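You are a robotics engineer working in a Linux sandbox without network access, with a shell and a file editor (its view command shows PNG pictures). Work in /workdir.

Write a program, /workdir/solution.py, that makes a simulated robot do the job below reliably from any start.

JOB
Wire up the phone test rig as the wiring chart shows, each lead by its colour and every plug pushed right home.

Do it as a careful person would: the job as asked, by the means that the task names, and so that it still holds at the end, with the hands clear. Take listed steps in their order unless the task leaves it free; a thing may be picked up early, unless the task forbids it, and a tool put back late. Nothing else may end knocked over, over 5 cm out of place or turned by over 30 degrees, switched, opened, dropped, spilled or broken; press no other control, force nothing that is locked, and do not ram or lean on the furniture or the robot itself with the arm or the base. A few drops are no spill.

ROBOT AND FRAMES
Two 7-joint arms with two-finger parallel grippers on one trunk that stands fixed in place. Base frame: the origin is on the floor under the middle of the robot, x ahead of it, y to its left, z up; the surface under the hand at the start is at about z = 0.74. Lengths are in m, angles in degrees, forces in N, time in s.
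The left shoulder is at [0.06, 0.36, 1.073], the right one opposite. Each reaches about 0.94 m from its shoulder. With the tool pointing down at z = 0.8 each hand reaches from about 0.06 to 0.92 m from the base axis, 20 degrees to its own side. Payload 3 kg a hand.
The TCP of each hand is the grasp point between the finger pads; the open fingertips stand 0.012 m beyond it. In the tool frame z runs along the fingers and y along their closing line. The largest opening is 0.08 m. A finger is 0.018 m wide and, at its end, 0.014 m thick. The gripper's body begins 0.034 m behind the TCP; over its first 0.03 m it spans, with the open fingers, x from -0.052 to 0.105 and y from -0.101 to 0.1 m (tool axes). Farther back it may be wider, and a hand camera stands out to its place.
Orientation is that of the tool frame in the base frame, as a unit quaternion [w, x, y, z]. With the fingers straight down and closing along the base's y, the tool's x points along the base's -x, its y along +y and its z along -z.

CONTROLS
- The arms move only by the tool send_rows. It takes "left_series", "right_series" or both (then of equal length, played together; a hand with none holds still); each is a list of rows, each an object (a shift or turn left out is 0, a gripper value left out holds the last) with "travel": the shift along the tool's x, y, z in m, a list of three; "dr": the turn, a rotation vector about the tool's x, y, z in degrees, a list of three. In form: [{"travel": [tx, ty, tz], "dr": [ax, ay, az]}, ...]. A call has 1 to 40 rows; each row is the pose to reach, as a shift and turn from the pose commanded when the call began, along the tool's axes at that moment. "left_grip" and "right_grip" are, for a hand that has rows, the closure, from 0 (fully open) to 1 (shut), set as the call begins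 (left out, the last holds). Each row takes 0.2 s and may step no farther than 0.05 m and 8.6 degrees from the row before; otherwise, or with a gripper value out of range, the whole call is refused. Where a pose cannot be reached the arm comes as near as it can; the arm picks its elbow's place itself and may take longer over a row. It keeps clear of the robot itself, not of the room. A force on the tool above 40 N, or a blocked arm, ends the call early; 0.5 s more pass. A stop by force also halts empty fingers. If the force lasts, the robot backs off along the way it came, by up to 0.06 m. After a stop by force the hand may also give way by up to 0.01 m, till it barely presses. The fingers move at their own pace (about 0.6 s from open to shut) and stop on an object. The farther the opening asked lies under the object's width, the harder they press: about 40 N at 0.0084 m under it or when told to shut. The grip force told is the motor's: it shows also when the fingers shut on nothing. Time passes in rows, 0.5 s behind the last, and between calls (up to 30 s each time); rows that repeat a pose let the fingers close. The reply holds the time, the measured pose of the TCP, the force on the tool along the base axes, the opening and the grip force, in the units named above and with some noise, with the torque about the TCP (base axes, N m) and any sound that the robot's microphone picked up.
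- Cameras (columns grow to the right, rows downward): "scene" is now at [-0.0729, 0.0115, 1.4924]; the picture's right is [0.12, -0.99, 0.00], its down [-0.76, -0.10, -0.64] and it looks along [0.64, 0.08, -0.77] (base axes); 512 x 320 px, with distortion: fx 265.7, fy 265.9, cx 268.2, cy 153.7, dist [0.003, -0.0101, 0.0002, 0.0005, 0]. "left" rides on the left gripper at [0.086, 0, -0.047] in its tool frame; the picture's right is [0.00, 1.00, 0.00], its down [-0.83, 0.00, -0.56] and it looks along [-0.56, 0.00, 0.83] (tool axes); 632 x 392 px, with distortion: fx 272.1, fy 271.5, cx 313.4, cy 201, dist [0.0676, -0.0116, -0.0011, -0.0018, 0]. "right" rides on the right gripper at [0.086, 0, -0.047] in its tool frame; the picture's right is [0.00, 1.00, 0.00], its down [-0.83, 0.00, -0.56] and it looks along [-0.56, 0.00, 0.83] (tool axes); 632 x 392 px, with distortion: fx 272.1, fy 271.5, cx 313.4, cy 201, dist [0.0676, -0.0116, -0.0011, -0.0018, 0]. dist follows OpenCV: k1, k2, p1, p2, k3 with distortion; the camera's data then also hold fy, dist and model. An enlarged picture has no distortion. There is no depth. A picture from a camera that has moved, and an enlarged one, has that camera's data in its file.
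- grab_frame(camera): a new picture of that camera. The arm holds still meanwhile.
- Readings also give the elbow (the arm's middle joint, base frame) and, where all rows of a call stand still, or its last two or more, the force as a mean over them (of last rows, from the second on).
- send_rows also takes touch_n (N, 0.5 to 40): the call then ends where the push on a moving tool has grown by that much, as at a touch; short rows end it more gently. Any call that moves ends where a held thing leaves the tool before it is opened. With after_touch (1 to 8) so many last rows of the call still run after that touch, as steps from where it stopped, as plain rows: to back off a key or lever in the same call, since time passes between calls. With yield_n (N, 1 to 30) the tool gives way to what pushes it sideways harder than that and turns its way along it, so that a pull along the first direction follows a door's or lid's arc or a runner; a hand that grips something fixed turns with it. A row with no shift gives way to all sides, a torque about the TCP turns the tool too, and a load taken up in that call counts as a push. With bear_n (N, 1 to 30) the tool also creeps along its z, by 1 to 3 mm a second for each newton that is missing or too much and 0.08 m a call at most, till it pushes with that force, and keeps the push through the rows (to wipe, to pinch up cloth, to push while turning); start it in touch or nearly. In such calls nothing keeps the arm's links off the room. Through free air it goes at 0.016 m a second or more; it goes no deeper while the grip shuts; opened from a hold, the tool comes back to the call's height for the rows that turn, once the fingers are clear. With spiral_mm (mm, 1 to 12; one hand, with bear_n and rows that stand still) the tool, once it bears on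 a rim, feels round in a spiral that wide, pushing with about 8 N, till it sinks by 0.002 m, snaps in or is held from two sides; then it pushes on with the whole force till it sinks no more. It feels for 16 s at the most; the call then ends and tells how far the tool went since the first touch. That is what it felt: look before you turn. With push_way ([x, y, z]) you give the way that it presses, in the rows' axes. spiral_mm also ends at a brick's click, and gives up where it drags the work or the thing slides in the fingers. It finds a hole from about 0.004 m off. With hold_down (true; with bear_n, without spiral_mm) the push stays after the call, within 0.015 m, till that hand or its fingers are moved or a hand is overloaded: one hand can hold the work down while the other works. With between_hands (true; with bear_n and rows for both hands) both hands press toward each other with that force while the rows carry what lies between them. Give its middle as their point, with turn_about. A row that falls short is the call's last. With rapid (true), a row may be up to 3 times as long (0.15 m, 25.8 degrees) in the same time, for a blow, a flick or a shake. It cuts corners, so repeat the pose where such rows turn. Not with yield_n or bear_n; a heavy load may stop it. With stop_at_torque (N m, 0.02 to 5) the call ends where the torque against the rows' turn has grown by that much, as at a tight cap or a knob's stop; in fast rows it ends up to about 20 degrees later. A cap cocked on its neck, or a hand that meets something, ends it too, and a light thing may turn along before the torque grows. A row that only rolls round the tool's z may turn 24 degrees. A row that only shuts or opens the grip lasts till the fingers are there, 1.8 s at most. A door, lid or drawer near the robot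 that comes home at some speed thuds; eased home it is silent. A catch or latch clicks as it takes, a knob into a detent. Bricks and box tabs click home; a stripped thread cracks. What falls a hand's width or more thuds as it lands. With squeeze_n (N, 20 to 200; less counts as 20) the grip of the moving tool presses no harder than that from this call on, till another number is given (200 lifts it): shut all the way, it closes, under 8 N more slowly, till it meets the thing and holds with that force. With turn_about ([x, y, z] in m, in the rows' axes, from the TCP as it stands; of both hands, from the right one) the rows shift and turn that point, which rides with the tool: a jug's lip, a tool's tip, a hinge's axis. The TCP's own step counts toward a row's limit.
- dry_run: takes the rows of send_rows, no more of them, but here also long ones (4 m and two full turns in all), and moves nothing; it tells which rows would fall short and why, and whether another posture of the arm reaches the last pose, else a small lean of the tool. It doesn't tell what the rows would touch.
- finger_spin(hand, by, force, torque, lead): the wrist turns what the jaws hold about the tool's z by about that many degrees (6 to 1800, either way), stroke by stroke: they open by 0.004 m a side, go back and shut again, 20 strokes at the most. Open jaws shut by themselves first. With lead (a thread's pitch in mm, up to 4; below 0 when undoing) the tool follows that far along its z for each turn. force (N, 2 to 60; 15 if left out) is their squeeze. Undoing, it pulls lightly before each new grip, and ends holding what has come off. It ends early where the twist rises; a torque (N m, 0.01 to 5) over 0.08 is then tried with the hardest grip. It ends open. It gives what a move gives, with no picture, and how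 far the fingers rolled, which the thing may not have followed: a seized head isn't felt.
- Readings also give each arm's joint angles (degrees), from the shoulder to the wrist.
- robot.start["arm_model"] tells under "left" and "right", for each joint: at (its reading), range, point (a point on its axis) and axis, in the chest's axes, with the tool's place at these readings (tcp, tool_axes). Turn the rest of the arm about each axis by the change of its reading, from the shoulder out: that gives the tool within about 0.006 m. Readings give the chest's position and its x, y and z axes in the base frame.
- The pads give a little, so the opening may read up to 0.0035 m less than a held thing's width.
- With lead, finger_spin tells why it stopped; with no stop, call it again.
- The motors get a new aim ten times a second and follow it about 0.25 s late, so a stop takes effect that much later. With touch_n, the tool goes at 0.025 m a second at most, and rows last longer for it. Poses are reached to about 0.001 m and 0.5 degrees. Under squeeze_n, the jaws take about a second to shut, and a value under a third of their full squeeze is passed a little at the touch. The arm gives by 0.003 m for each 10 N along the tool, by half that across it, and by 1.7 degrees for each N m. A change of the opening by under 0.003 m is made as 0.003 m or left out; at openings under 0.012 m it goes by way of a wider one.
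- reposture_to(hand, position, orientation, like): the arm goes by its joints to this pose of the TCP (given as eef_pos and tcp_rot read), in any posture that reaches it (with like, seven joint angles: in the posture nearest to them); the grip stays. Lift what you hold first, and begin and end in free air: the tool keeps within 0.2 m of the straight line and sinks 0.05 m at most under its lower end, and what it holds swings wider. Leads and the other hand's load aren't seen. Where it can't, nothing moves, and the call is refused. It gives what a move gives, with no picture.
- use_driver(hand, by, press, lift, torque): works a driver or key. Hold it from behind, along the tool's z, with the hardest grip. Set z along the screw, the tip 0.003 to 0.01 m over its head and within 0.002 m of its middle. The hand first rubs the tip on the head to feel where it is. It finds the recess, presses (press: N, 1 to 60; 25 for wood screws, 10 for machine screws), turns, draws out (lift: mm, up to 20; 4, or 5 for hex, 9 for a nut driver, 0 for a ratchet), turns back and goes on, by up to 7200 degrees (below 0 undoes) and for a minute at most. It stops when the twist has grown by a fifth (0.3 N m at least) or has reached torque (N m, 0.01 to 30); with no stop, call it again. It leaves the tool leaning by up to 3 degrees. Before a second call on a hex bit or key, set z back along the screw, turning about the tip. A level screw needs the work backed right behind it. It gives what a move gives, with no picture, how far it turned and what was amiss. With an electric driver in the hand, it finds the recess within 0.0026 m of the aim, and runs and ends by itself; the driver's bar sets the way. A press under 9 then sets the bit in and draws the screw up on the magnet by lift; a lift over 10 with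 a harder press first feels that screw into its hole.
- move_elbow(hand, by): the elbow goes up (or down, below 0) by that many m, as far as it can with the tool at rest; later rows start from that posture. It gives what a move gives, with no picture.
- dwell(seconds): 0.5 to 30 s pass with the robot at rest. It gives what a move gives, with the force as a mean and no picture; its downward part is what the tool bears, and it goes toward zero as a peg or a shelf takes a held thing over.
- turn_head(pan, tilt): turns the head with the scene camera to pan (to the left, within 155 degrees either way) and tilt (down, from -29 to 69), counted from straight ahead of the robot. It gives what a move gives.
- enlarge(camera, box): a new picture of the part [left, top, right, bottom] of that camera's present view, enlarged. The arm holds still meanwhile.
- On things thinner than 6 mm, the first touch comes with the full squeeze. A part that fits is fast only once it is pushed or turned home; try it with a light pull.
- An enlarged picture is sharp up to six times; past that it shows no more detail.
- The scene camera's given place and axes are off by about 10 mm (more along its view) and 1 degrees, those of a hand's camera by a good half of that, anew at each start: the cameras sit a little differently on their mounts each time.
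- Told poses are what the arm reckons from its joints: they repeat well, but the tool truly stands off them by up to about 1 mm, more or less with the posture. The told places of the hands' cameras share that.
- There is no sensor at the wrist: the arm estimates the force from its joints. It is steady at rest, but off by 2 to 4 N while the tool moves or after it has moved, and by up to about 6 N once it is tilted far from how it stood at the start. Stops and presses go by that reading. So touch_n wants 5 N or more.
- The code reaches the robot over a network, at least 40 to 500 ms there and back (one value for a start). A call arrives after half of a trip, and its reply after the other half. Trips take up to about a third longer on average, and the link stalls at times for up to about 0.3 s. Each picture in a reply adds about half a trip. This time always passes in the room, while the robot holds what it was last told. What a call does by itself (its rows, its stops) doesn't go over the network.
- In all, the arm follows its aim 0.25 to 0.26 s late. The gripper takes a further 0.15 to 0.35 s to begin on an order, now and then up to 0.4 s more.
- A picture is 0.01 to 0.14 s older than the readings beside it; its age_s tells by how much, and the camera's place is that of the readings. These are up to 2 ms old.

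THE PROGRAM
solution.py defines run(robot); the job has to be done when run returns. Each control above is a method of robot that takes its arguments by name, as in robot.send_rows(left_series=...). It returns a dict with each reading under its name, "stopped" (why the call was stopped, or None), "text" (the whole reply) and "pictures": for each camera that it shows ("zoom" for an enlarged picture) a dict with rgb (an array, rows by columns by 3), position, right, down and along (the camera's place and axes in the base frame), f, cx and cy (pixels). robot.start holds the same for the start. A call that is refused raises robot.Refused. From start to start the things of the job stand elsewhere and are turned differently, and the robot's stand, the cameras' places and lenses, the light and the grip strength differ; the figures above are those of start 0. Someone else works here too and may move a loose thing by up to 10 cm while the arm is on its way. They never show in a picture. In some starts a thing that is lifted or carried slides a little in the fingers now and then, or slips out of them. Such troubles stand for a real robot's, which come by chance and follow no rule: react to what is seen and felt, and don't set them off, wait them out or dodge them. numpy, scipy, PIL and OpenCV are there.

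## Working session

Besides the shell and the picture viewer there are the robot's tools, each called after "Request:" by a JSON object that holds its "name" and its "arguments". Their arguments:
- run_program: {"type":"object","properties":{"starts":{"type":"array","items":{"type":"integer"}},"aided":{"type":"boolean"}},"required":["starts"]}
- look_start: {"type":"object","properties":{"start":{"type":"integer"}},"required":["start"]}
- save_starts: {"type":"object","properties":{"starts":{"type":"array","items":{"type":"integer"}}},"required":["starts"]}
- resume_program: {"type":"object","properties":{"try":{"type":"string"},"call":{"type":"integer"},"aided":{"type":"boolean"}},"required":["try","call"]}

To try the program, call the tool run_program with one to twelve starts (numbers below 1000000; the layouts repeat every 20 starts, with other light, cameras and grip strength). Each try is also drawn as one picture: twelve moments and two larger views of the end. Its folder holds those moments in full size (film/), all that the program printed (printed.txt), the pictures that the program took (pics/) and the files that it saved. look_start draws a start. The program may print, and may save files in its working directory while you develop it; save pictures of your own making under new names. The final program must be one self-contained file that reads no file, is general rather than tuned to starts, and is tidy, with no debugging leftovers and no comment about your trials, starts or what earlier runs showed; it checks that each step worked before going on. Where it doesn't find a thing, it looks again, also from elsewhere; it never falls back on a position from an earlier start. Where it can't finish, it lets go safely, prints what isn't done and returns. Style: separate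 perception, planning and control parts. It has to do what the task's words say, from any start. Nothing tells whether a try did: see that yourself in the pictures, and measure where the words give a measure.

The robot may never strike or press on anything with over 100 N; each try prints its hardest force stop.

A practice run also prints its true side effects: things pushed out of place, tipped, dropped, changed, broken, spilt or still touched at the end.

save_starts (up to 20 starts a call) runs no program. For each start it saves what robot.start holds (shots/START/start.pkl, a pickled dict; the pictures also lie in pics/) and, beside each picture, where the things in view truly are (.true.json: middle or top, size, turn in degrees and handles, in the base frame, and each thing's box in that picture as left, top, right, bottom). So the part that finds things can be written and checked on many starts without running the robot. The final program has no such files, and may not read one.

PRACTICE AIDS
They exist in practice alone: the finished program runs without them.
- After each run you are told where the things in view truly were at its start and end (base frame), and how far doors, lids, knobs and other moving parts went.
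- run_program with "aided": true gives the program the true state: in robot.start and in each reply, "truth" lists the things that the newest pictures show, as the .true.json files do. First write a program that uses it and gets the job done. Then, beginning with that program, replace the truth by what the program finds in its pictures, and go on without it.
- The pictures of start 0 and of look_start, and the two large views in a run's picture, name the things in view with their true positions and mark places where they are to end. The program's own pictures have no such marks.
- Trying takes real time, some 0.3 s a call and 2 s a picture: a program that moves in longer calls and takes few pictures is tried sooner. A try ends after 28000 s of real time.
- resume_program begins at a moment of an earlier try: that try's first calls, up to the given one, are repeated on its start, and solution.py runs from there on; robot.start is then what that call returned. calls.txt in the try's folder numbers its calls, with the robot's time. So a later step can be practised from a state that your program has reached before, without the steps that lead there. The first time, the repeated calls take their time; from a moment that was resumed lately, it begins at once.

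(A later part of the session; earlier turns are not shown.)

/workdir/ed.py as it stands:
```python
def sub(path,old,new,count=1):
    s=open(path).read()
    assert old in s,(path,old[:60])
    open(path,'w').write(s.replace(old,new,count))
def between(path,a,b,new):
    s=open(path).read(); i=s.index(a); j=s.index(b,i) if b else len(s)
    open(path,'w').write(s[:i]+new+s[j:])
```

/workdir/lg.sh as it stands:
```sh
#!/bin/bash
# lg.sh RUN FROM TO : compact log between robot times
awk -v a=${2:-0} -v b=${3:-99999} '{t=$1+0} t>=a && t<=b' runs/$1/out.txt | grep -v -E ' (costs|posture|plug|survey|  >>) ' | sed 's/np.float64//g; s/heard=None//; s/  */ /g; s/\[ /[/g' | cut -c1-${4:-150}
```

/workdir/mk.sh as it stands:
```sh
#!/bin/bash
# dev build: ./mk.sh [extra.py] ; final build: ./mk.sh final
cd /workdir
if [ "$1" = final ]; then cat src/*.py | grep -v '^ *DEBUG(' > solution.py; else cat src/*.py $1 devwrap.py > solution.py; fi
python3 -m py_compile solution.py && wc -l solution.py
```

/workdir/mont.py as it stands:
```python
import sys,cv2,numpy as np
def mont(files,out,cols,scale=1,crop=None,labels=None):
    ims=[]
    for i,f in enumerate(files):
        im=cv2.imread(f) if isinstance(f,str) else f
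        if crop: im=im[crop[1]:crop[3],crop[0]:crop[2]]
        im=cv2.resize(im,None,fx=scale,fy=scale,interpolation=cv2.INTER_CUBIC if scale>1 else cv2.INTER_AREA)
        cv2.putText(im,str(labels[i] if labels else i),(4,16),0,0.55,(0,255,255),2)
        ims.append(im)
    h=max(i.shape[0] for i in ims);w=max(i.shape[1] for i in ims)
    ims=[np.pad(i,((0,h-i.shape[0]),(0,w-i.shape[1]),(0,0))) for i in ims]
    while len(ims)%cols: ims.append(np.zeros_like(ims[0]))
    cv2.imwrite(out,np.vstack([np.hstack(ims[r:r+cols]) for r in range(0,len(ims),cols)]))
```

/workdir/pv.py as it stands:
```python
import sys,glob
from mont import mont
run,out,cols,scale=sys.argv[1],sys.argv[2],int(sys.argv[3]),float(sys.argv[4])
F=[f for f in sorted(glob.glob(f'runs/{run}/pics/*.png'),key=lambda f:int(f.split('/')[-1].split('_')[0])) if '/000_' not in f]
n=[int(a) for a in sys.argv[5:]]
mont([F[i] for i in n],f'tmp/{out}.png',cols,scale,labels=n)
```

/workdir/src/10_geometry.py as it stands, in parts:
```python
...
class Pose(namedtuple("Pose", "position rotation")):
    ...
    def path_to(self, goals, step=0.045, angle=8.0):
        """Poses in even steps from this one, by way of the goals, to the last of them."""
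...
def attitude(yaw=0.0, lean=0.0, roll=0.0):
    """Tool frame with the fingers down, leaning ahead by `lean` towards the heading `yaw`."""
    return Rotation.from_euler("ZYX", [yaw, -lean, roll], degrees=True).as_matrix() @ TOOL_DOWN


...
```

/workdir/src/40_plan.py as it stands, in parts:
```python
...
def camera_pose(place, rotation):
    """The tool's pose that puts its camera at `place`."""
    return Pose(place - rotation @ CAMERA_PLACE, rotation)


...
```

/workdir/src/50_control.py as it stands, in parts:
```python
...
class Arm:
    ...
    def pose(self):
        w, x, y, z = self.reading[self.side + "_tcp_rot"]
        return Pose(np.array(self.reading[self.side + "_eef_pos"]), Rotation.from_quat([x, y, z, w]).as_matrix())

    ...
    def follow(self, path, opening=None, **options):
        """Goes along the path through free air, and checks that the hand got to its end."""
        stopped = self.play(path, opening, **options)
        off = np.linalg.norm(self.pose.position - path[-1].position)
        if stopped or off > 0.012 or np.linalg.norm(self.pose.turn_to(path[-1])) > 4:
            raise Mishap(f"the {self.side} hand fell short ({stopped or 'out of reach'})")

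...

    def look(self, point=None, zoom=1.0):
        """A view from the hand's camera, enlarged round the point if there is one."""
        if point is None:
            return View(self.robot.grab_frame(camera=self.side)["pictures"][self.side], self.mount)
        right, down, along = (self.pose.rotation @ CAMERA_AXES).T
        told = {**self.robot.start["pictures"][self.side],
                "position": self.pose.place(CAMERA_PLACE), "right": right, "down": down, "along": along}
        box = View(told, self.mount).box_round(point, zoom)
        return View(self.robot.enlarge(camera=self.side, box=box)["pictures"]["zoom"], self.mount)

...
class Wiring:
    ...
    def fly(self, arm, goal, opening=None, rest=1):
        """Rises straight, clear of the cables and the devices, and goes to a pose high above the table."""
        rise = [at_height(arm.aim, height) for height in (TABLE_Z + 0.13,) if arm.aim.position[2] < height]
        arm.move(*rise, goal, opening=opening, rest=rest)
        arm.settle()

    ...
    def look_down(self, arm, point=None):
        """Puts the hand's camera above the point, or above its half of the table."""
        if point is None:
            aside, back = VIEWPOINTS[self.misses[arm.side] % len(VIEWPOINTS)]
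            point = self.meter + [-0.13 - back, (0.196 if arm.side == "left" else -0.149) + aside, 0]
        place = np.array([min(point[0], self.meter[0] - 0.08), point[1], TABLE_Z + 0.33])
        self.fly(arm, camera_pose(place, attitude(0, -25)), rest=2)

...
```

```bash
cd /workdir && python3 - <<'EOF'
from ed import *
sub('src/50_control.py','''    def look(self, point=None, zoom=1.0):''','''    def reaches(self, goal):
        joints, _ = self.kinematics.follow(self.joints, self.pose.path_to([goal]))
        return self.kinematics.follow(joints, [goal])[1] > 10

    def look(self, point=None, zoom=1.0):''')
sub('src/50_control.py','''        self.fly(arm, camera_pose(place, attitude(0, -25)), rest=2)''','''        poses = [camera_pose(place, attitude(0, lean)) for lean in (-25, -15, -5)]
        self.fly(arm, next(filter(arm.reaches, poses), poses[-1]), rest=2)''')
EOF
cat > ps.py <<'EOF'
import sys,re
# summary of steps: ps.py RUN [k...]
ks=set(sys.argv[2:])
k=None;line='';close=''
def flush():
    if line and (not ks or k in ks): print(line)
for l in open(f'runs/{sys.argv[1]}/out.txt'):
    m=re.search(r'^(\d+)s c(\d+) p(\d+) (\S+)',l)
    if not m: continue
    tag=m[4]
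    if tag=='STEP':
        flush()
        k=re.search(r'k=(\d+)',l)[1]; g=re.findall(r'\((-?[\d.]+)\)',l)
        line=f'{m[1]}s c{m[2]} p{m[3]} k{k} '+('SHIFT ' if 'shift=None' not in l else '')+('again' if 'again' in l else f'y{float(g[0]):.0f} l{float(g[1]):.0f} w{float(g[3])*1000:.0f} cl{float(g[5]):.0f}' if g else 'none')
    elif tag=='hold':
        v=re.search(r'shift=\[(.*?)\] q=(\S+) up=(\S+) pitch=(\S+) edge=(\S+)',l); s=[float(x) for x in v[1].split()]
        line+=f' |p{m[3]} h({s[0]:.0f},{s[1]:.0f},{float(v[3]):.0f}) q{float(v[2]):.1f} pi{float(v[4]):.0f}'
    elif tag=='regrip': line+=' RG'
    elif tag in('push','probe'):
        v=re.search(r'at=\[\s*(\S+).*push=(\S+)',l)
        if float(v[2])>(15 if tag=='push' else 7) or 'snap' in l: line+=f' {"P" if tag=="probe" else ""}{float(v[1]):.1f}:{float(v[2]):.0f}'+('*' if 'snap' in l else '')
    elif tag=='MISHAP': line+=f' !!{m[1]}s '+l.split('what=')[1].strip()[4:60]+(' '+re.search(r'at \d+ N',l)[0] if re.search(r'at \d+ N',l) else '')
    elif tag=='>>' or ' >> ' in l:
        h=re.search(r'heard=(.*)',l)[1]
        if h!='None' and 'snap' not in h: line+=f' <{m[1]}s {h[:30]}>'
    if ' >> ' in l and tag!='>>':
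        pass
flush()
EOF
./mk.sh; grep -m3 '>>' runs/010*/out.txt; ls runs
```

```text
1628 solution.py
runs/010_start0/out.txt:107s c78 p36   >> stopped=None heard=snap
runs/010_start0/out.txt:356s c292 p138   >> stopped=None heard=snap
runs/010_start0/out.txt:466s c383 p180   >> stopped=None heard=snap
runs/010_start1/out.txt:84s c56 p27   >> stopped=None heard=snap
runs/010_start1/out.txt:114s c80 p35   >> stopped=None heard=snap
runs/010_start1/out.txt:143s c103 p42   >> stopped=None heard=snap
runs/010_start17/out.txt:79s c58 p27   >> stopped=None heard=snap
runs/010_start17/out.txt:107s c83 p35   >> stopped=None heard=snap
runs/010_start17/out.txt:132s c104 p42   >> stopped=None heard=snap
runs/010_start2/out.txt:75s c56 p27   >> stopped=None heard=snap
runs/010_start2/out.txt:112s c89 p42   >> stopped=None heard=snap
runs/010_start2/out.txt:140s c114 p50   >> stopped=None heard=snap
runs/010_start3/out.txt:93s c59 p27   >> stopped=None heard=snap
runs/010_start3/out.txt:123s c82 p35   >> stopped=None heard=snap
runs/010_start3/out.txt:152s c104 p42   >> stopped=None heard=snap
002_start1
003_start1
004_start0
004_start1
004_start10
004_start17
004_start3
004_start4
005_start1
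006_start1
007_start1
008_start1
008_start2
008_start5
008_start6
009_start1
009_start3
010_start0
010_start1
010_start17
010_start2
010_start3
011_start1
012_start1
013_start1
```

Request:
{"name": "run_program", "arguments": {"starts": [0,1,4,5,7,8], "aided": true}}

```text
start 0: the program ran to its end; ended at 578 s after 410 calls; force stops 0; side effects: none; picture: runs/014_start0/film.png
truly, at the start (base frame, m): blue lead middle [0.577, 0.336, 0.742]; blue phone plug middle [0.681, 0.297, 0.744], turned -125.0 degrees; blue usb plug middle [0.649, 0.251, 0.744], turned -125.0 degrees; red lead middle [0.539, 0.069, 0.742]; red banana plug middle [0.653, 0.059, 0.745], turned -110.0 degrees; red banana plug middle [0.634, 0.006, 0.745], turned -108.0 degrees; black lead middle [0.521, 0.089, 0.745]; black banana plug middle [0.6, 0.174, 0.745], turned -54.0 degrees; black banana plug middle [0.628, 0.127, 0.746], turned -54.0 degrees; white lead middle [0.538, -0.062, 0.742]; white usb plug middle [0.648, -0.044, 0.744], turned -96.0 degrees; white phone plug middle [0.642, -0.1, 0.744], turned -96.0 degrees; yellow lead middle [0.405, -0.211, 0.742]; yellow usb plug middle [0.517, -0.206, 0.744], turned -102.0 degrees; yellow power plug middle [0.506, -0.261, 0.745], turned -102.0 degrees; green lead middle [0.522, -0.215, 0.743]
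truly, at the end (base frame, m): blue lead middle [0.585, 0.218, 0.759]; blue phone plug middle [0.691, 0.261, 0.776], turned -90.0 degrees; blue usb plug middle [0.691, 0.18, 0.776], turned -90.0 degrees; red lead middle [0.585, 0.076, 0.758]; red banana plug middle [0.693, 0.128, 0.776], turned -90.0 degrees; red banana plug middle [0.692, 0.022, 0.776], turned -90.0 degrees; black lead middle [0.584, 0.036, 0.757]; black banana plug middle [0.693, 0.086, 0.776], turned -90.0 degrees; black banana plug middle [0.692, -0.016, 0.776], turned -91.0 degrees; white lead middle [0.588, -0.123, 0.758]; white usb plug middle [0.691, -0.058, 0.776], turned -89.0 degrees; white phone plug middle [0.691, -0.187, 0.776], turned -90.0 degrees; yellow lead middle [0.599, -0.211, 0.76]; yellow usb plug middle [0.691, -0.098, 0.776], turned -89.0 degrees; yellow power plug middle [0.691, -0.321, 0.776], turned -90.0 degrees; green lead middle [0.587, -0.234, 0.757]
Going on from a new look: the yellow plug sits badly in the fingers.
All twelve plugs are home.

start 1: the program ran to its end; ended at 1085 s after 733 calls; force stops 1, the hardest at 40 N; side effects: none; picture: runs/014_start1/film.png
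truly, at the start (base frame, m): blue lead middle [0.532, 0.383, 0.742]; blue phone plug middle [0.637, 0.42, 0.744], turned -85.0 degrees; blue usb plug middle [0.641, 0.364, 0.744], turned -85.0 degrees; red lead middle [0.532, 0.165, 0.742]; red banana plug middle [0.643, 0.138, 0.745], turned -118.0 degrees; red banana plug middle [0.617, 0.088, 0.745], turned -118.0 degrees; black lead middle [0.505, 0.28, 0.742]; black banana plug middle [0.616, 0.252, 0.745], turned -119.0 degrees; black banana plug middle [0.59, 0.203, 0.745], turned -119.0 degrees; white lead middle [0.54, -0.012, 0.742]; white usb plug middle [0.64, 0.037, 0.744], turned -79.0 degrees; white phone plug middle [0.65, -0.018, 0.744], turned -79.0 degrees; yellow lead middle [0.489, -0.142, 0.743]; yellow usb plug middle [0.594, -0.173, 0.745], turned -120.0 degrees; yellow power plug middle [0.571, -0.222, 0.745], turned -121.0 degrees; green lead middle [0.545, -0.115, 0.743]
truly, at the end (base frame, m): blue lead middle [0.585, 0.318, 0.759]; blue phone plug middle [0.691, 0.361, 0.776], turned -90.0 degrees; blue usb plug middle [0.691, 0.28, 0.776], turned -90.0 degrees; red lead middle [0.586, 0.163, 0.759]; red banana plug middle [0.693, 0.228, 0.776], turned -90.0 degrees; red banana plug middle [0.693, 0.122, 0.776], turned -90.0 degrees; black lead middle [0.584, 0.143, 0.758]; black banana plug middle [0.692, 0.186, 0.776], turned -90.0 degrees; black banana plug middle [0.693, 0.084, 0.776], turned -90.0 degrees; white lead middle [0.621, -0.025, 0.751]; white usb plug middle [0.691, 0.042, 0.776], turned -89.0 degrees; white phone plug middle [0.749, -0.034, 0.744], turned -80.0 degrees; yellow lead middle [0.598, -0.108, 0.761]; yellow usb plug middle [0.691, 0.002, 0.776],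 turned -90.0 degrees; yellow power plug middle [0.691, -0.221, 0.776], turned -91.0 degrees; green lead middle [0.585, -0.145, 0.759]
Going on from a new look: the plug for the red phone socket wasn't found.
Going on from a new look: the right hand fell short (stopped in row 4 (right hand): the force on the tool changed by as much as was asked; the commanded pose now lies on the row's line, as far along as the tool got).
Going on from a new look: the plug for the red phone socket wasn't found.
Going on from a new look: the white plug is no longer where it was.
Going on from a new look: the white plug is no longer where it was.
Going on from a new look: the right hand fell short (out of reach).
Going on from a new look: the right hand fell short (out of reach).
Going on from a new look: the white plug is no longer where it was.
Going on from a new look: the white plug is no longer where it was.
Going on from a new look: the white plug is no longer where it was.
Going on from a new look: the white plug is no longer where it was.
Going on from a new look: the white plug is no longer where it was.
Going on from a new look: the white plug is no longer where it was.
Going on from a new look: the white plug is no longer where it was.
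Going on from a new look: the white plug is no longer where it was.
Going on from a new look: the white plug is no longer where it was.
Going on from a new look: the white plug is no longer where it was.
Going on from a new look: the right hand fell short (out of reach).
Going on from a new look: the right hand fell short (out of reach).
Going on from a new look: the right hand fell short (out of reach).
Going on from a new look: the white plug is no longer where it was.
Going on from a new look: the right hand fell short (stopped in row 8 (right hand): the force on the tool passed its limit at 40 N (the readings are from after the stop); the commanded pose is now the measured one).
Going on from a new look: the white plug is no longer where it was.
Going on from a new look: the right hand fell short (out of reach).
Going on from a new look: the right hand fell short (out of reach).
Going on from a new look: the white plug is no longer where it was.
Going on from a new look: the white plug is no longer where it was.
Going on from a new look: the white plug is no longer where it was.
Going on from a new look: the white plug is no longer where it was.
Going on from a new look: the white plug is no longer where it was.
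Going on from a new look: the right hand fell short (out of reach).
Stopped: the right hand fell short (out of reach).
Not plugged in: red phone.

start 4: the program ran to its end; ended at 1156 s after 864 calls; force stops 0; side effects: none; picture: runs/014_start4/film.png
truly, at the start (base frame, m): blue lead middle [0.492, 0.331, 0.742]; blue phone plug middle [0.599, 0.36, 0.744], turned -89.0 degrees; blue usb plug middle [0.6, 0.304, 0.744], turned -89.0 degrees; red lead middle [0.407, 0.077, 0.742]; red banana plug middle [0.519, 0.101, 0.745], turned -92.0 degrees; red banana plug middle [0.517, 0.045, 0.745], turned -92.0 degrees; black lead middle [0.434, 0.232, 0.742]; black banana plug middle [0.549, 0.233, 0.745], turned -104.0 degrees; black banana plug middle [0.536, 0.179, 0.745], turned -104.0 degrees; white lead middle [0.539, 0.036, 0.742]; white usb plug middle [0.614, 0.105, 0.744], turned -119.0 degrees; white phone plug middle [0.587, 0.056, 0.744], turned -119.0 degrees; yellow lead middle [0.389, -0.221, 0.742]; yellow usb plug middle [0.477, -0.153, 0.744], turned -67.0 degrees; yellow power plug middle [0.5, -0.204, 0.745], turned -67.0 degrees; green lead middle [0.518, -0.226, 0.743]
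truly, at the end (base frame, m): blue lead middle [0.535, 0.268, 0.759]; blue phone plug middle [0.641, 0.311, 0.776], turned -89.0 degrees; blue usb plug middle [0.641, 0.23, 0.776], turned -90.0 degrees; red lead middle [0.536, 0.113, 0.759]; red banana plug middle [0.643, 0.178, 0.776], turned -90.0 degrees; red banana plug middle [0.642, 0.072, 0.776], turned -90.0 degrees; black lead middle [0.535, 0.096, 0.76]; black banana plug middle [0.643, 0.136, 0.776], turned -90.0 degrees; black banana plug middle [0.642, 0.034, 0.776], turned -90.0 degrees; white lead middle [0.552, -0.106, 0.76]; white usb plug middle [0.641, -0.008, 0.776], turned -90.0 degrees; white phone plug middle [0.64, -0.137, 0.776], turned -91.0 degrees; yellow lead middle [0.555, -0.173, 0.761]; yellow usb plug middle [0.64, -0.049, 0.776], turned -87.0 degrees; yellow power plug middle [0.641, -0.271, 0.776], turned -91.0 degrees; green lead middle [0.536, -0.201, 0.758]
Going on from a new look: the yellow plug sits badly in the fingers.
Going on from a new look: the blue plug slipped out of the fingers.
Going on from a new look: the blue plug sits badly in the fingers.
Going on from a new look: the blue plug sits badly in the fingers.
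Going on from a new look: the blue plug sits badly in the fingers.
Going on from a new look: the blue plug sits badly in the fingers.
Going on from a new look: the blue plug sits badly in the fingers.
Going on from a new look: the blue plug sits badly in the fingers.
Going on from a new look: the blue plug sits badly in the fingers.
Going on from a new look: the blue plug slipped out of the fingers.
Going on from a new look: the blue plug sits badly in the fingers.
Going on from a new look: the blue plug sits badly in the fingers.
Going on from a new look: the blue plug sits badly in the fingers.
Going on from a new look: the blue plug sits badly in the fingers.
Going on from a new look: the blue plug slipped out of the fingers.
Going on from a new look: the left hand fell short (stopped in row 3 (left hand): the force on the tool changed by as much as was asked; the commanded pose now lies on the row's line, as far along as the tool got).
All twelve plugs are home.

start 5: the program ran to its end; ended at 1020 s after 716 calls; force stops 35, the hardest at 64 N; side effects: green lead is still touched; picture: runs/014_start5/film.png
truly, at the start (base frame, m): blue lead middle [0.353, 0.27, 0.743]; blue phone plug middle [0.441, 0.331, 0.744], turned -70.0 degrees; blue usb plug middle [0.47, 0.271, 0.744], turned -80.0 degrees; red lead middle [0.393, 0.093, 0.742]; red banana plug middle [0.489, 0.156, 0.745], turned -71.0 degrees; red banana plug middle [0.507, 0.102, 0.745], turned -71.0 degrees; black lead middle [0.442, 0.26, 0.742]; black banana plug middle [0.557, 0.275, 0.745], turned -95.0 degrees; black banana plug middle [0.55, 0.219, 0.745], turned -95.0 degrees; white lead middle [0.35, -0.001, 0.743]; white usb plug middle [0.456, 0.031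, 0.744], turned -86.0 degrees; white phone plug middle [0.457, -0.01, 0.745], turned -82.0 degrees; yellow lead middle [0.391, -0.218, 0.742]; yellow usb plug middle [0.501, -0.197, 0.744], turned -94.0 degrees; yellow power plug middle [0.498, -0.252, 0.745], turned -94.0 degrees; green lead middle [0.426, -0.06, 0.742]
truly, at the end (base frame, m): blue lead middle [0.487, 0.302, 0.761]; blue phone plug middle [0.591, 0.361, 0.776], turned -90.0 degrees; blue usb plug middle [0.59, 0.28, 0.776], turned -89.0 degrees; red lead middle [0.499, 0.2, 0.766]; red banana plug middle [0.592, 0.228, 0.776], turned -90.0 degrees; red banana plug middle [0.593, 0.122, 0.776], turned -90.0 degrees; black lead middle [0.49, 0.156, 0.756]; black banana plug middle [0.593, 0.186, 0.776], turned -90.0 degrees; black banana plug middle [0.592, 0.084, 0.776], turned -90.0 degrees; white lead middle [0.526, -0.075, 0.787]; white usb plug middle [0.591, 0.042, 0.776], turned -89.0 degrees; white phone plug middle [0.59, -0.088, 0.776], turned -86.0 degrees; yellow lead middle [0.498, -0.11, 0.76]; yellow usb plug middle [0.59, 0.001, 0.776], turned -86.0 degrees; yellow power plug middle [0.591, -0.221, 0.776], turned -91.0 degrees; green lead middle [0.531, -0.148, 0.851]
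ool passed its limit at 56 N (the readings are from after the stop); the commanded pose is now the measured one).
Going on from a new look: the right hand fell short (stopped in row 2 (right hand): the force on the tool passed its limit at 48 N (the readings are from after the stop); the commanded pose is now the measured one).
Going on from a new look: the right hand fell short (stopped in row 2 (right hand): the force on the tool passed its limit at 48 N (the readings are from after the stop); the commanded pose is now the measured one).
Going on from a new look: the right hand fell short (stopped in row 2 (right hand): the force on the tool passed its limit at 49 N (the readings are from after the stop); the commanded pose is now the measured one).
Going on from a new look: the right hand fell short (stopped in row 2 (right hand): the force on the tool passed its limit at 62 N (the readings are from after the stop); the commanded pose is now the measured one).
Going on from a new look: the right hand fell short (stopped in row 2 (right hand): the force on the tool passed its limit at 48 N (the readings are from after the stop); the commanded pose is now the measured one).
Going on from a new look: the right hand fell short (stopped in row 2 (right hand): the force on the tool passed its limit at 48 N (the readings are from after the stop); the commanded pose is now the measured one).
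Going on from a new look: the right hand fell short (stopped in row 2 (right hand): the force on the tool passed its limit at 62 N (the readings are from after the stop); the commanded pose is now the measured one).
Going on from a new look: the right hand fell short (stopped in row 2 (right hand): the force on the tool passed its limit at 64 N (the readings are from after the stop); the commanded pose is now the measured one).
Going on from a new look: the right hand fell short (stopped in row 2 (right hand): the force on the tool passed its limit at 47 N (the readings are from after the stop); the commanded pose is now the measured one).
Going on from a new look: the right hand fell short (stopped in row 2 (right hand): the force on the tool passed its limit at 55 N (the readings are from after the stop); the commanded pose is now the measured one).
Stopped: the right hand fell short (stopped in row 3 (right hand): the force on the tool passed its limit at 48 N (the readings are from after the stop); the commanded pose is now the measured one).
All twelve plugs are home.

start 7: the program ran to its end; ended at 790 s after 483 calls; force stops 0; side effects: none; picture: runs/014_start7/film.png
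truly, at the start (base frame, m): blue lead middle [0.569, 0.332, 0.742]; blue phone plug middle [0.68, 0.343, 0.744], turned -99.0 degrees; blue usb plug middle [0.672, 0.288, 0.744], turned -99.0 degrees; red lead middle [0.491, 0.092, 0.742]; red banana plug middle [0.597, 0.137, 0.745], turned -81.0 degrees; red banana plug middle [0.605, 0.082, 0.745], turned -81.0 degrees; black lead middle [0.553, 0.168, 0.742]; black banana plug middle [0.658, 0.207, 0.745], turned -79.0 degrees; black banana plug middle [0.668, 0.152, 0.745], turned -79.0 degrees; white lead middle [0.486, -0.082, 0.742]; white usb plug middle [0.567, -0.005, 0.744], turned -62.0 degrees; white phone plug middle [0.594, -0.055, 0.744], turned -62.0 degrees; yellow lead middle [0.511, -0.29, 0.742]; yellow usb plug middle [0.621, -0.27, 0.744], turned -94.0 degrees; yellow power plug middle [0.617, -0.326, 0.745], turned -94.0 degrees; green lead middle [0.522, -0.158, 0.742]
truly, at the end (base frame, m): blue lead middle [0.585, 0.269, 0.759]; blue phone plug middle [0.69, 0.311, 0.776], turned -90.0 degrees; blue usb plug middle [0.691, 0.23, 0.776], turned -90.0 degrees; red lead middle [0.598, 0.121, 0.758]; red banana plug middle [0.692, 0.178, 0.776], turned -90.0 degrees; red banana plug middle [0.693, 0.072, 0.776], turned -90.0 degrees; black lead middle [0.585, 0.092, 0.757]; black banana plug middle [0.692, 0.136, 0.776], turned -89.0 degrees; black banana plug middle [0.693, 0.034, 0.776], turned -90.0 degrees; white lead middle [0.588, -0.074, 0.758]; white usb plug middle [0.691, -0.008, 0.776], turned -89.0 degrees; white phone plug middle [0.691, -0.137, 0.776], turned -90.0 degrees; yellow lead middle [0.598, -0.16, 0.76]; yellow usb plug middle [0.69, -0.049, 0.776], turned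 -88.0 degrees; yellow power plug middle [0.691, -0.271, 0.776], turned -90.0 degrees; green lead middle [0.584, -0.195, 0.758]
Going on from a new look: the plug for the supply OUT- socket wasn't found.
Going on from a new look: the black plug sits badly in the fingers.
All twelve plugs are home.

start 8: the program ran to its end; ended at 1332 s after 754 calls; force stops 1, the hardest at 40 N; side effects: none; picture: runs/014_start8/film.png
truly, at the start (base frame, m): blue lead middle [0.481, 0.343, 0.742]; blue phone plug middle [0.589, 0.319, 0.744], turned -117.0 degrees; blue usb plug middle [0.564, 0.269, 0.744], turned -117.0 degrees; red lead middle [0.45, 0.023, 0.742]; red banana plug middle [0.563, 0.042, 0.745], turned -95.0 degrees; red banana plug middle [0.559, -0.014, 0.745], turned -95.0 degrees; black lead middle [0.406, 0.125, 0.742]; black banana plug middle [0.515, 0.16, 0.745], turned -86.0 degrees; black banana plug middle [0.519, 0.104, 0.745], turned -86.0 degrees; white lead middle [0.374, -0.086, 0.742]; white usb plug middle [0.467, -0.025, 0.744], turned -72.0 degrees; white phone plug middle [0.484, -0.079, 0.744], turned -72.0 degrees; yellow lead middle [0.446, -0.308, 0.742]; yellow usb plug middle [0.558, -0.31, 0.744], turned -105.0 degrees; yellow power plug middle [0.544, -0.364, 0.745], turned -105.0 degrees; green lead middle [0.322, -0.214, 0.742]
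truly, at the end (base frame, m): blue lead middle [0.483, 0.215, 0.751]; blue phone plug middle [0.585, 0.259, 0.768], turned -84.0 degrees; blue usb plug middle [0.591, 0.18, 0.776], turned -89.0 degrees; red lead middle [0.488, 0.059, 0.757]; red banana plug middle [0.593, 0.128, 0.776], turned -90.0 degrees; red banana plug middle [0.593, 0.022, 0.776], turned -90.0 degrees; black lead middle [0.484, 0.041, 0.76]; black banana plug middle [0.592, 0.086, 0.776], turned -90.0 degrees; black banana plug middle [0.593, -0.016, 0.776], turned -90.0 degrees; white lead middle [0.488, -0.122, 0.758]; white usb plug middle [0.591, -0.058, 0.776], turned -90.0 degrees; white phone plug middle [0.591, -0.187, 0.776], turned -90.0 degrees; yellow lead middle [0.499, -0.209, 0.76]; yellow usb plug middle [0.591, -0.098, 0.776], turned -90.0 degrees; yellow power plug middle [0.592, -0.321, 0.776], turned -91.0 degrees; green lead middle [0.489, -0.229, 0.753]
Going on from a new look: the yellow plug sits badly in the fingers.
Going on from a new look: the right hand fell short (stopped in row 8 (right hand): the force on the tool passed its limit at 40 N (the readings are from after the stop); the commanded pose is now the measured one).
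Going on from a new look: the right hand fell short (out of reach).
Going on from a new look: the right hand fell short (out of reach).
Going on from a new look: the left hand fell short (stopped in row 9 (left hand): the force on the tool changed by as much as was asked; the commanded pose now lies on the row's line, as far along as the tool got).
Going on from a new look: the blue plug slipped out of the fingers.
Going on from a new look: the blue plug is no longer where it was.
Going on from a new look: the blue plug is no longer where it was.
Going on from a new look: the blue plug is no longer where it was.
Going on from a new look: the blue plug is no longer where it was.
Going on from a new look: the blue plug is no longer where it was.
Going on from a new look: the blue plug is no longer where it was.
Going on from a new look: the blue plug is no longer where it was.
Going on from a new look: the blue plug is no longer where it was.
Going on from a new look: the blue plug is no longer where it was.
Going on from a new look: the blue plug is no longer where it was.
Going on from a new look: the blue plug sits badly in the fingers.
Going on from a new look: the blue plug slipped out of the fingers.
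Going on from a new look: the blue plug is no longer where it was.
Going on from a new look: the blue plug slipped out of the fingers.
Going on from a new look: the blue plug is no longer where it was.
Going on from a new look: the blue plug is no longer where it was.
Going on from a new look: the blue plug is no longer where it was.
Going on from a new look: the blue plug is no longer where it was.
Going on from a new look: the blue plug is no longer where it was.
Going on from a new look: the blue plug is no longer where it was.
Not plugged in: blue phone.
```

```bash
cd /workdir; for s in 0 7; do echo == $s; python3 ps.py 014_start$s; done; echo == 1; python3 ps.py 014_start1 | cut -c1-330 | head -22
```

```text
== 0
66s c48 p27 k4 y-17 l16 w11 cl0 |p29 h(-1,1,-0) q0.6 pi0 P-4.5:11 -0.3:11*
100s c76 p37 k5 y26 l16 w11 cl0 |p39 h(3,1,-1) q0.7 pi1 1.3:8*
138s c103 p46 k2 y-13 l24 w11 cl0 |p48 h(-1,1,-1) q0.8 pi0 P-4.4:8 0.2:12*
173s c129 p54 k3 y49 l24 w11 cl0 |p56 h(2,1,-1) q0.7 pi1 P-4.1:10 1.3:16*
210s c155 p61 k1 y-35 l24 w16 cl0 |p63 h(1,1,-0) q0.8 pi0 P-4.1:10 0.2:11*
252s c186 p74 k9 y3 l16 w11 cl0 |p76 h(-2,0,1) q0.7 pi-0 P-6.1:10 P-4.8:15 -2.2:12*
286s c213 p84 k6 y-5 l16 w16 cl0 |p86 h(-1,-0,0) q0.6 pi0 P-4.2:10 1.1:14*
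318s c239 p93 k8 y-2 l16 w13 cl0 |p95 h(-2,0,1) q0.7 pi1 P-4.1:9 -0.0:11*
349s c262 p101 k7 y-12 l16 w16 cl14 |p103 h(-1,-0,1) q0.6 pi0 P-4.8:11 -0.4:12*
389s c286 p108 k11 y-74 l28 w11 cl0 |p110 h(-4,-0,1) q0.8 pi0 !!421s yellow plug sits badly in the fingers
430s c306 p116 k11 y-66 l28 w11 cl0 |p118 h(-3,-0,0) q0.8 pi0 P-5.1:11 RG -4.4:17 -2.5:19 0.2:18*
475s c334 p122 k10 y-20 l28 w11 cl0 |p124 h(-2,-0,1) q0.8 pi0 P-5.1:10 RG 0.6:16*
524s c368 p129 k0 SHIFT y10 l12 w4 cl0
542s c379 p133 k0 y12 l16 w13 cl0 |p135 h(0,1,-0) q0.8 pi0 P-3.7:8 0.2:11*
== 7
76s c47 p27 k5 y10 l20 w11 cl0 |p29 h(-1,-0,0) q0.7 pi-0 P-6.1:10 -5.2:16 -0.5:18*
122s c76 p37 k2 y8 l24 w11 cl18 |p39 h(-1,-0,-1) q0.7 pi0 P-4.8:7 -0.8:13*
167s c104 p46 k4 SHIFT y-40 l12 w4 cl5
191s c118 p53 k4 y-3 l16 w11 cl0 |p55 h(-1,-0,-0) q0.6 pi0 P-4.1:10 0.3:13*
241s c153 p68 k10 y14 l28 w11 cl0 |p70 h(-1,-1,1) q0.8 pi-0 P-3.8:12 RG -0.3:11*
296s c187 p78 k9 y29 l16 w11 cl0 |p80 h(-1,-1,1) q0.7 pi0 P-4.8:11 -0.2:14*
337s c214 p87 k8 y29 l16 w13 cl0 |p89 h(-1,-1,1) q0.6 pi0 0.4:10*
376s c237 p95 k6 y41 l16 w16 cl0 |p97 h(-6,-1,0) q0.5 pi0 P-4.2:9 RG 0.9:14*
424s c266 p102 k7 SHIFT y-1 l0 w4 cl0
445s c278 p107 k7 y19 l28 w16 cl19 |p109 h(5,-1,0) q0.8 pi0 P-6.2:13 0.8:8*
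492s c301 p113 k11 y-43 l28 w11 cl0 |p115 h(-0,-1,0) q0.7 pi0 P-4.9:12 RG -2.0:16 -0.0:17*
551s c335 p122 k1 y-9 l24 w16 cl0 |p124 h(1,-0,-1) q0.8 pi0 P-4.2:11 1.2:16*
594s c360 p129 k3 SHIFT y11 l12 w4 cl5
618s c374 p136 k0 SHIFT y10 l0 w4 cl0
640s c388 p143 k0 y15 l16 w13 cl0 |p145 h(0,-0,-0) q0.8 pi0 P-3.2:9 0.6:9* !!670s plug for the supply OUT- socket wasn't found
682s c416 p153 k3 y27 l24 w11 cl78 |p155 h(-9,-1,2) q0.5 pi16 !!705s black plug sits badly in the fingers
717s c437 p162 k3 SHIFT y29 l0 w4 cl0
739s c449 p167 k3 y37 l24 w11 cl0 |p169 h(-2,-0,1) q0.7 pi-3 P-7.3:9 P-6.1:14 -5.3:19 -1.8:16*
== 1
67s c47 p27 k1 y4 l24 w16 cl0 |p29 h(2,1,-1) q0.8 pi0 P-4.5:9 -0.3:9*
102s c73 p37 k4 y-28 l16 w11 cl0 |p39 h(-1,1,-1) q0.6 pi-0 P-5.3:12 -4.1:15 -3.3:21 -1.5:19 0.6:19*
140s c102 p46 k5 y-29 l16 w11 cl0 |p48 h(1,1,-2) q0.7 pi1 P-5.9:8 P-4.5:12 -3.5:16 -2.1:20 0.3:18 2.6:19*
179s c130 p54 k3 y37 l24 w11 cl0 |p56 h(5,1,-1) q0.6 pi1 P-2.8:7 2.7:13*
219s c157 p61 k0 y32 l16 w13 cl0 |p63 h(0,1,-0) q0.8 pi0 0.2:8*
259s c187 p74 k6 y11 l16 w16 cl0 |p76 h(-0,0,-0) q0.7 pi-0 P-5.0:11 -0.8:12*
291s c213 p84 k11 y-31 l28 w11 cl0 |p86 h(1,-0,-1) q0.7 pi0 P-4.9:9 RG -2.8:18 1.0:15*
336s c245 p93 k8 y9 l16 w13 cl0 |p95 h(-1,-0,-0) q0.6 pi0 P-4.5:10 -1.0:13*
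367s c268 p101 k7 y-16 l16 w16 cl0 |p103 h(1,-0,1) q0.6 pi-2 P-4.5:9 -0.2:9*
404s c291 p108 k10 y8 l28 w11 cl0 |p110 h(2,-0,-1) q0.7 pi0 P-9.0:7 P-5.9:8 P-5.1:11 RG -3.2:18 0.8:17*
446s c321 p114 k9 y26 l16 w11 cl18 |p116 h(-0,-0,-0) q0.6 pi-0 P-7.2:10 P-6.0:14 -5.3:18 -2.2:18 -1.0:20*
486s c349 p121 k2 SHIFT y-18 l0 w4 cl0
503s c360 p125 k2 y-5 l24 w11 cl0 |p127 h(0,1,-1) q0.8 pi0 P-9.8:7 P-5.6:13 -4.7:18 -2.2:18 0.1:20* !!548s plug for the red phone socket wasn't found
556s c406 p146 k8 SHIFT y-19 l0 w4 cl21 !!568s right hand fell short (stopped in row 4 (right hand): th !!574s plug for the red phone socket wasn't found
583s c426 p153 k8 SHIFT y-150 l12 w13 cl117 !!590s white plug is no longer where it was
602s c438 p159 k8 y160 l28 w13 cl195 !!611s white plug is no longer where it was
624s c450 p165 k8 SHIFT y151 l0 w13 cl109 !!632s right hand fell short (out of reach) !!640s right hand fell short (out of reach)
648s c466 p172 k8 SHIFT y-149 l0 w13 cl108 !!656s white plug is no longer where it was
668s c478 p178 k8 y162 l28 w13 cl180 !!677s white plug is no longer where it was
689s c490 p184 k8 SHIFT y-149 l12 w13 cl107 !!698s white plug is no longer where it was
710s c502 p190 k8 SHIFT y-149 l12 w13 cl117 !!716s white plug is no longer where it was
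728s c513 p196 k8 y162 l24 w13 cl169 !!737s white plug is no longer where it was
```

View /workdir/runs/014_start5/film.png

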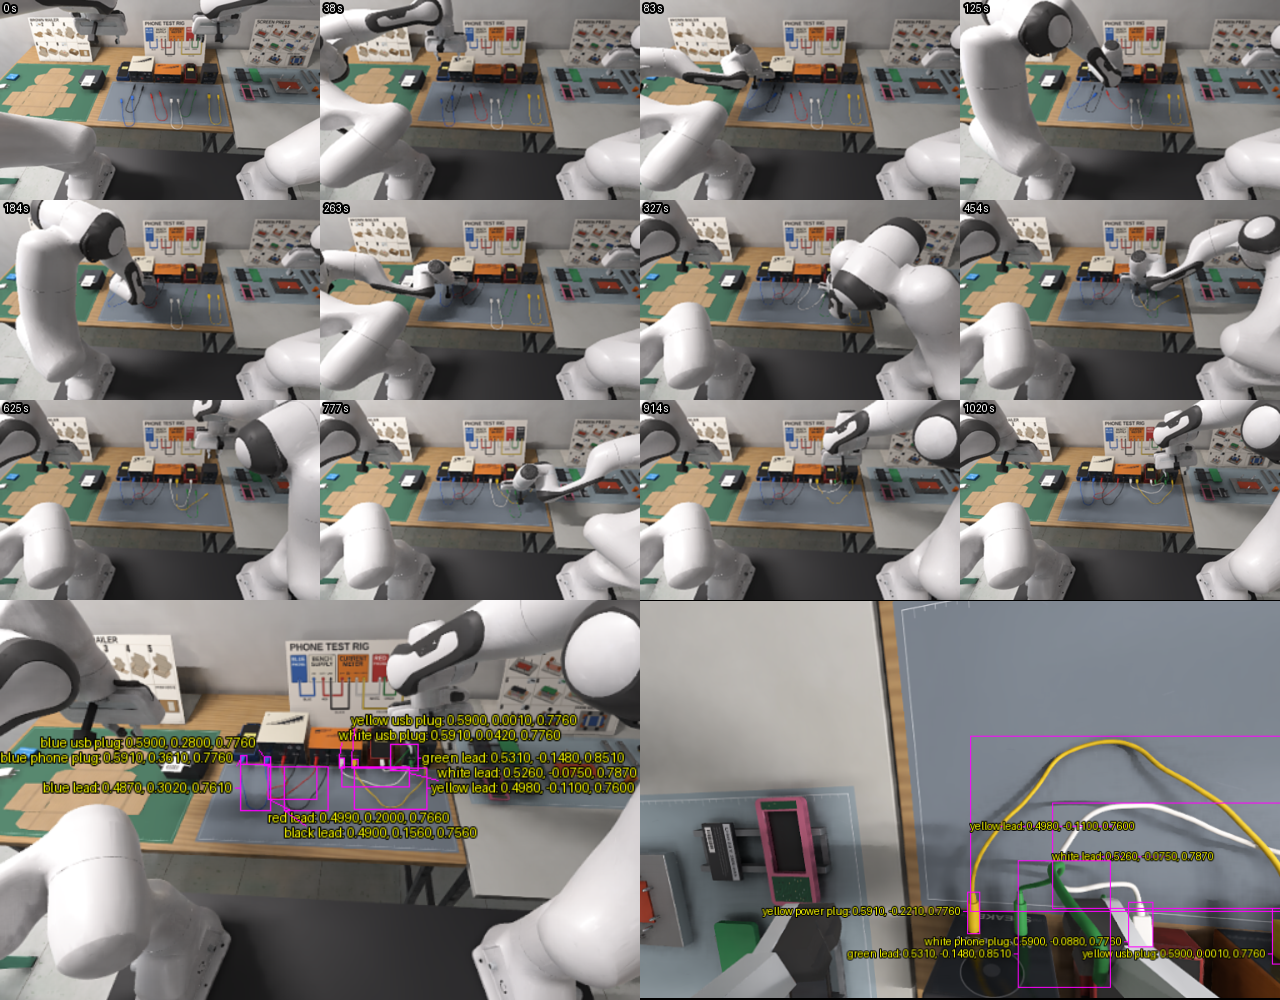

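```bash
cd /workdir && for s in 1 4 5 8; do echo == $s; grep '>>' runs/014_start$s/out.txt | grep -v 'heard=snap$' | sed 's/the force on the tool//; s/(the readings.*one//; s/; the commanded.*got//' | cut -c1-130 | head -6; done; ./lg.sh 014_start1 525 575 120; echo == 5; python3 ps.py 014_start5 | cut -c1-250 | tail -n +6
```

```text
== 1
454s c326 p115   >> stopped=None heard=pop
565s c410 p146   >> stopped=stopped in row 4 (right hand):  changed by as much as was asked heard=None
574s c415 p146   >> stopped=None heard=thud
919s c630 p257   >> stopped=stopped in row 8 (right hand):  passed its limit at 40 N 
== 4
1125s c834 p319   >> stopped=stopped in row 3 (left hand):  changed by as much as was asked heard=None
== 5
914s c665 p265   >> stopped=stopped in row 8 (right hand):  passed its limit at 56 N 
918s c667 p265   >> stopped=stopped in row 3 (right hand):  passed its limit at 52 N 
920s c668 p265   >> stopped=stopped in row 3 (right hand):  passed its limit at 50 N 
925s c670 p265   >> stopped=stopped in row 3 (right hand):  passed its limit at 55 N 
926s c671 p265   >> stopped=stopped in row 3 (right hand):  passed its limit at 50 N 
931s c673 p265   >> stopped=stopped in row 3 (right hand):  passed its limit at 59 N 
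== 8
552s c299 p110   >> stopped=stopped in row 8 (right hand):  passed its limit at 40 N 
642s c347 p131   >> stopped=stopped in row 9 (left hand):  changed by as much as was asked heard=None
525s c371 p127 probe at=[-9.8 0.4 0.4] push=7.4 
526s c372 p127 probe at=[-7.1 0.3 0.3] push=6.5 
527s c373 p127 probe at=[-5.6 0.2 0.4] push=12.7 
528s c374 p127 push at=[-4.7 0.3 -0. ] push=18.2 f=[-18.2 3. 3.4] 
529s c375 p127 push at=[-2.2 0.2 -0.3] push=17.8 f=[-17.8 1.9 0.9] 
530s c376 p127 push at=[0.0922 0.229 -0.0355] push=20.3 f=[-20.3 3.1 0.4] heard=snap
537s c381 p128 seat colour=blue kind=phone shift=[0.115 0.49 ] q=0.7946
537s c382 p129 seat colour=blue kind=usb shift=[-0.135 0.1471] q=0.8752
537s c383 p130 seat colour=red kind=banana shift=[0.74 0.1786] q=0.8492
537s c384 p131 seat colour=black kind=banana shift=[-0.79 0.1643] q=0.8705
537s c385 p132 seat colour=red kind=banana shift=[0.885 -0.17 ] q=0.8422
537s c386 p133 seat colour=black kind=banana shift=[0.775 0.1071] q=0.7206
545s c389 p134 seat colour=white kind=usb shift=[-0.315 -0.02 ] q=0.8248
545s c390 p135 seat colour=yellow kind=usb shift=[0.015 0.3271] q=0.8761
545s c391 p136 seat colour=white kind=phone shift=[-2. -2.3] q=0.1506
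545s c392 p137 seat colour=green kind=audio shift=[-0.06 0.0171] q=0.8874
545s c393 p138 seat colour=green kind=audio shift=[0.32 -0.0871] q=0.8849
545s c394 p139 seat colour=yellow kind=power shift=[0.165 0.1414] q=0.8409
548s c396 p140 seat colour=white kind=phone shift=[-2. -2.1] q=0.1532
553s c401 p142 seat colour=white kind=phone shift=[-0.135 -0.28 ] q=0.3437
556s c405 p145 close d=[-0.1215 -0.2944 0. ] yaw=-4.754 q=0.6325
556s c406 p146 STEP k=8 shift=[0.5475 -0.0823 0.7537] grasp=((-19.253), (0.0), (0.107), (0.004), (0.013), (21.0), (70.0)
562s c409 p146 gripped gap=0.0024 force=[1.4 0.2 1.1] err=[0.1041 -0.1629 0.5 ]
568s c412 p146 MISHAP what=the right hand fell short (stopped in row 4 (right hand): the force on the tool changed by as
574s c416 p147 seat colour=white kind=phone shift=[-0.06 -0.0743] q=0.2624
== 5
246s c184 p67 k1 y-52 l28 w16 cl0 |p69 h(5,0,2) q0.8 pi0 P-3.8:7 0.7:8*
287s c214 p79 k6 y5 l16 w16 cl0 |p81 h(-1,0,1) q0.6 pi0 P-4.8:9 0.1:11*
319s c240 p89 k10 y-16 l28 w11 cl0 |p91 h(-3,0,1) q0.8 pi0 !!342s green plug sits badly in the fingers
350s c263 p100 k8 y-30 l16 w13 cl0 |p102 h(-2,0,0) q0.6 pi3 P-3.7:8 0.3:12*
382s c288 p110 k10 y-5 l28 w11 cl0 |p112 h(-2,-0,1) q0.8 pi1 !!402s green plug sits badly in the fingers
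411s c309 p120 k10 SHIFT y1 l0 w11 cl0
429s c325 p129 k7 y-4 l16 w16 cl0 |p131 h(-2,-0,0) q0.6 pi0 P-7.3:7 |p132 h(-1,0,0) q0.6 pi-0 P-7.3:7 P-6.4:11 -5.0:16 -3.3:17 -0.6:16*
480s c361 p139 k11 y-65 l28 w11 cl0 |p141 h(-2,0,1) q0.8 pi0 !!506s yellow plug sits badly in the fingers
515s c383 p149 k11 y-67 l28 w11 cl0 |p151 h(-2,0,1) q0.8 pi0 !!536s yellow plug sits badly in the fingers
545s c404 p159 k11 SHIFT y-68 l12 w11 cl0
566s c420 p168 k11 y-40 l28 w11 cl0 |p170 h(-2,0,1) q0.8 pi0 !!587s yellow plug sits badly in the fingers
595s c441 p178 k11 y-44 l28 w11 cl0 |p180 h(-3,-0,2) q0.8 pi-0 !!617s yellow plug sits badly in the fingers
625s c462 p188 k11 SHIFT y-47 l0 w11 cl0
645s c478 p197 k10 y1 l28 w11 cl0 |p199 h(-2,0,1) q0.8 pi1 !!667s green plug sits badly in the fingers
675s c500 p207 k10 y7 l28 w11 cl0 |p209 h(-2,0,1) q0.8 pi0 !!700s green plug sits badly in the fingers
708s c522 p217 k10 SHIFT y12 l0 w11 cl0
726s c538 p226 k11 y-61 l28 w11 cl0 |p228 h(-1,0,1) q0.7 pi0 P-5.6:12 RG -3.2:18 -0.1:17*
771s c569 p234 k10 y5 l28 w11 cl0 |p236 h(-3,-0,1) q0.8 pi0 !!795s green plug sits badly in the fingers
802s c589 p242 k10 y12 l28 w11 cl0 |p244 h(-2,0,1) q0.8 pi0 !!823s green plug sits badly in the fingers
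830s c608 p250 k9 SHIFT y8 l0 w4 cl0
849s c621 p256 k9 y-7 l16 w11 cl1 |p258 h(-2,0,1) q0.7 pi0 P-4.7:8 -0.6:11*
884s c647 p263 k10 y-9 l28 w11 cl43 |p265 h(4,-0,1) q0.6 pi-2 P-6.6:7 P-5.0:10 -2.0:10* !!914s right hand fell short (stopped in row 8 (right hand): th at 56 N !!920s right hand fell short (stopped in row 3 (right hand): th at 50 N !!926s right hand 
```

```bash
cd /workdir && ./lg.sh 014_start1 440 470 140; python3 pv.py 014_start1 a 3 0.66 111 113 114 115 116 119; sed -n 322,330p runs/014_start1/calls.txt | cut -c1-150
```

```text
446s c320 p113 close d=[0.146 -0.2091 0. ] yaw=-0.1569 q=0.91
446s c321 p114 STEP k=9 shift=None grasp=((26.052), (16.0), (0.018), (0.011), (0.023), (18.0), (30.8))
449s c323 p115 hover d=[-0.1908 -0.0492 0. ] yaw=0.1662 q=0.8858
453s c325 p115 gripped gap=0.0095 force=[4.6 -1.1 6.6] err=[2.1 -0.3 2.9]
460s c328 p116 hold shift=[-0.015 -0.23 -0. ] q=0.6196 up=-0.003041 pitch=-0.5 edge=0.6684
460s c328 p116 socket score=0.862 shift=[0. 0.0079 -0.4242]
465s c331 p116 probe at=[-11.1 -0.4 0.1] push=4.1 
466s c332 p116 probe at=[-8.6 -0.1 0.2] push=6.1 
467s c333 p116 probe at=[-7.2 -0.3 0.3] push=9.5 
468s c334 p116 probe at=[-6. -0. -0.2] push=14 
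469s c335 p116 push at=[-5.3 0.1 -0. ] push=17.6 f=[-17.6 -1.5 2.5] 
470s c336 p116 push at=[-2.2 -0. 0.1] push=17.5 f=[-17.5 -2. 0. ] 
322 448.9 s send_rows
323 449.0 s enlarge
324 451.4 s send_rows
325 453.1 s send_rows
326 454.5 s send_rows
327 460.3 s send_rows
328 460.4 s enlarge
329 461.6 s send_rows
330 462.9 s send_rows
```

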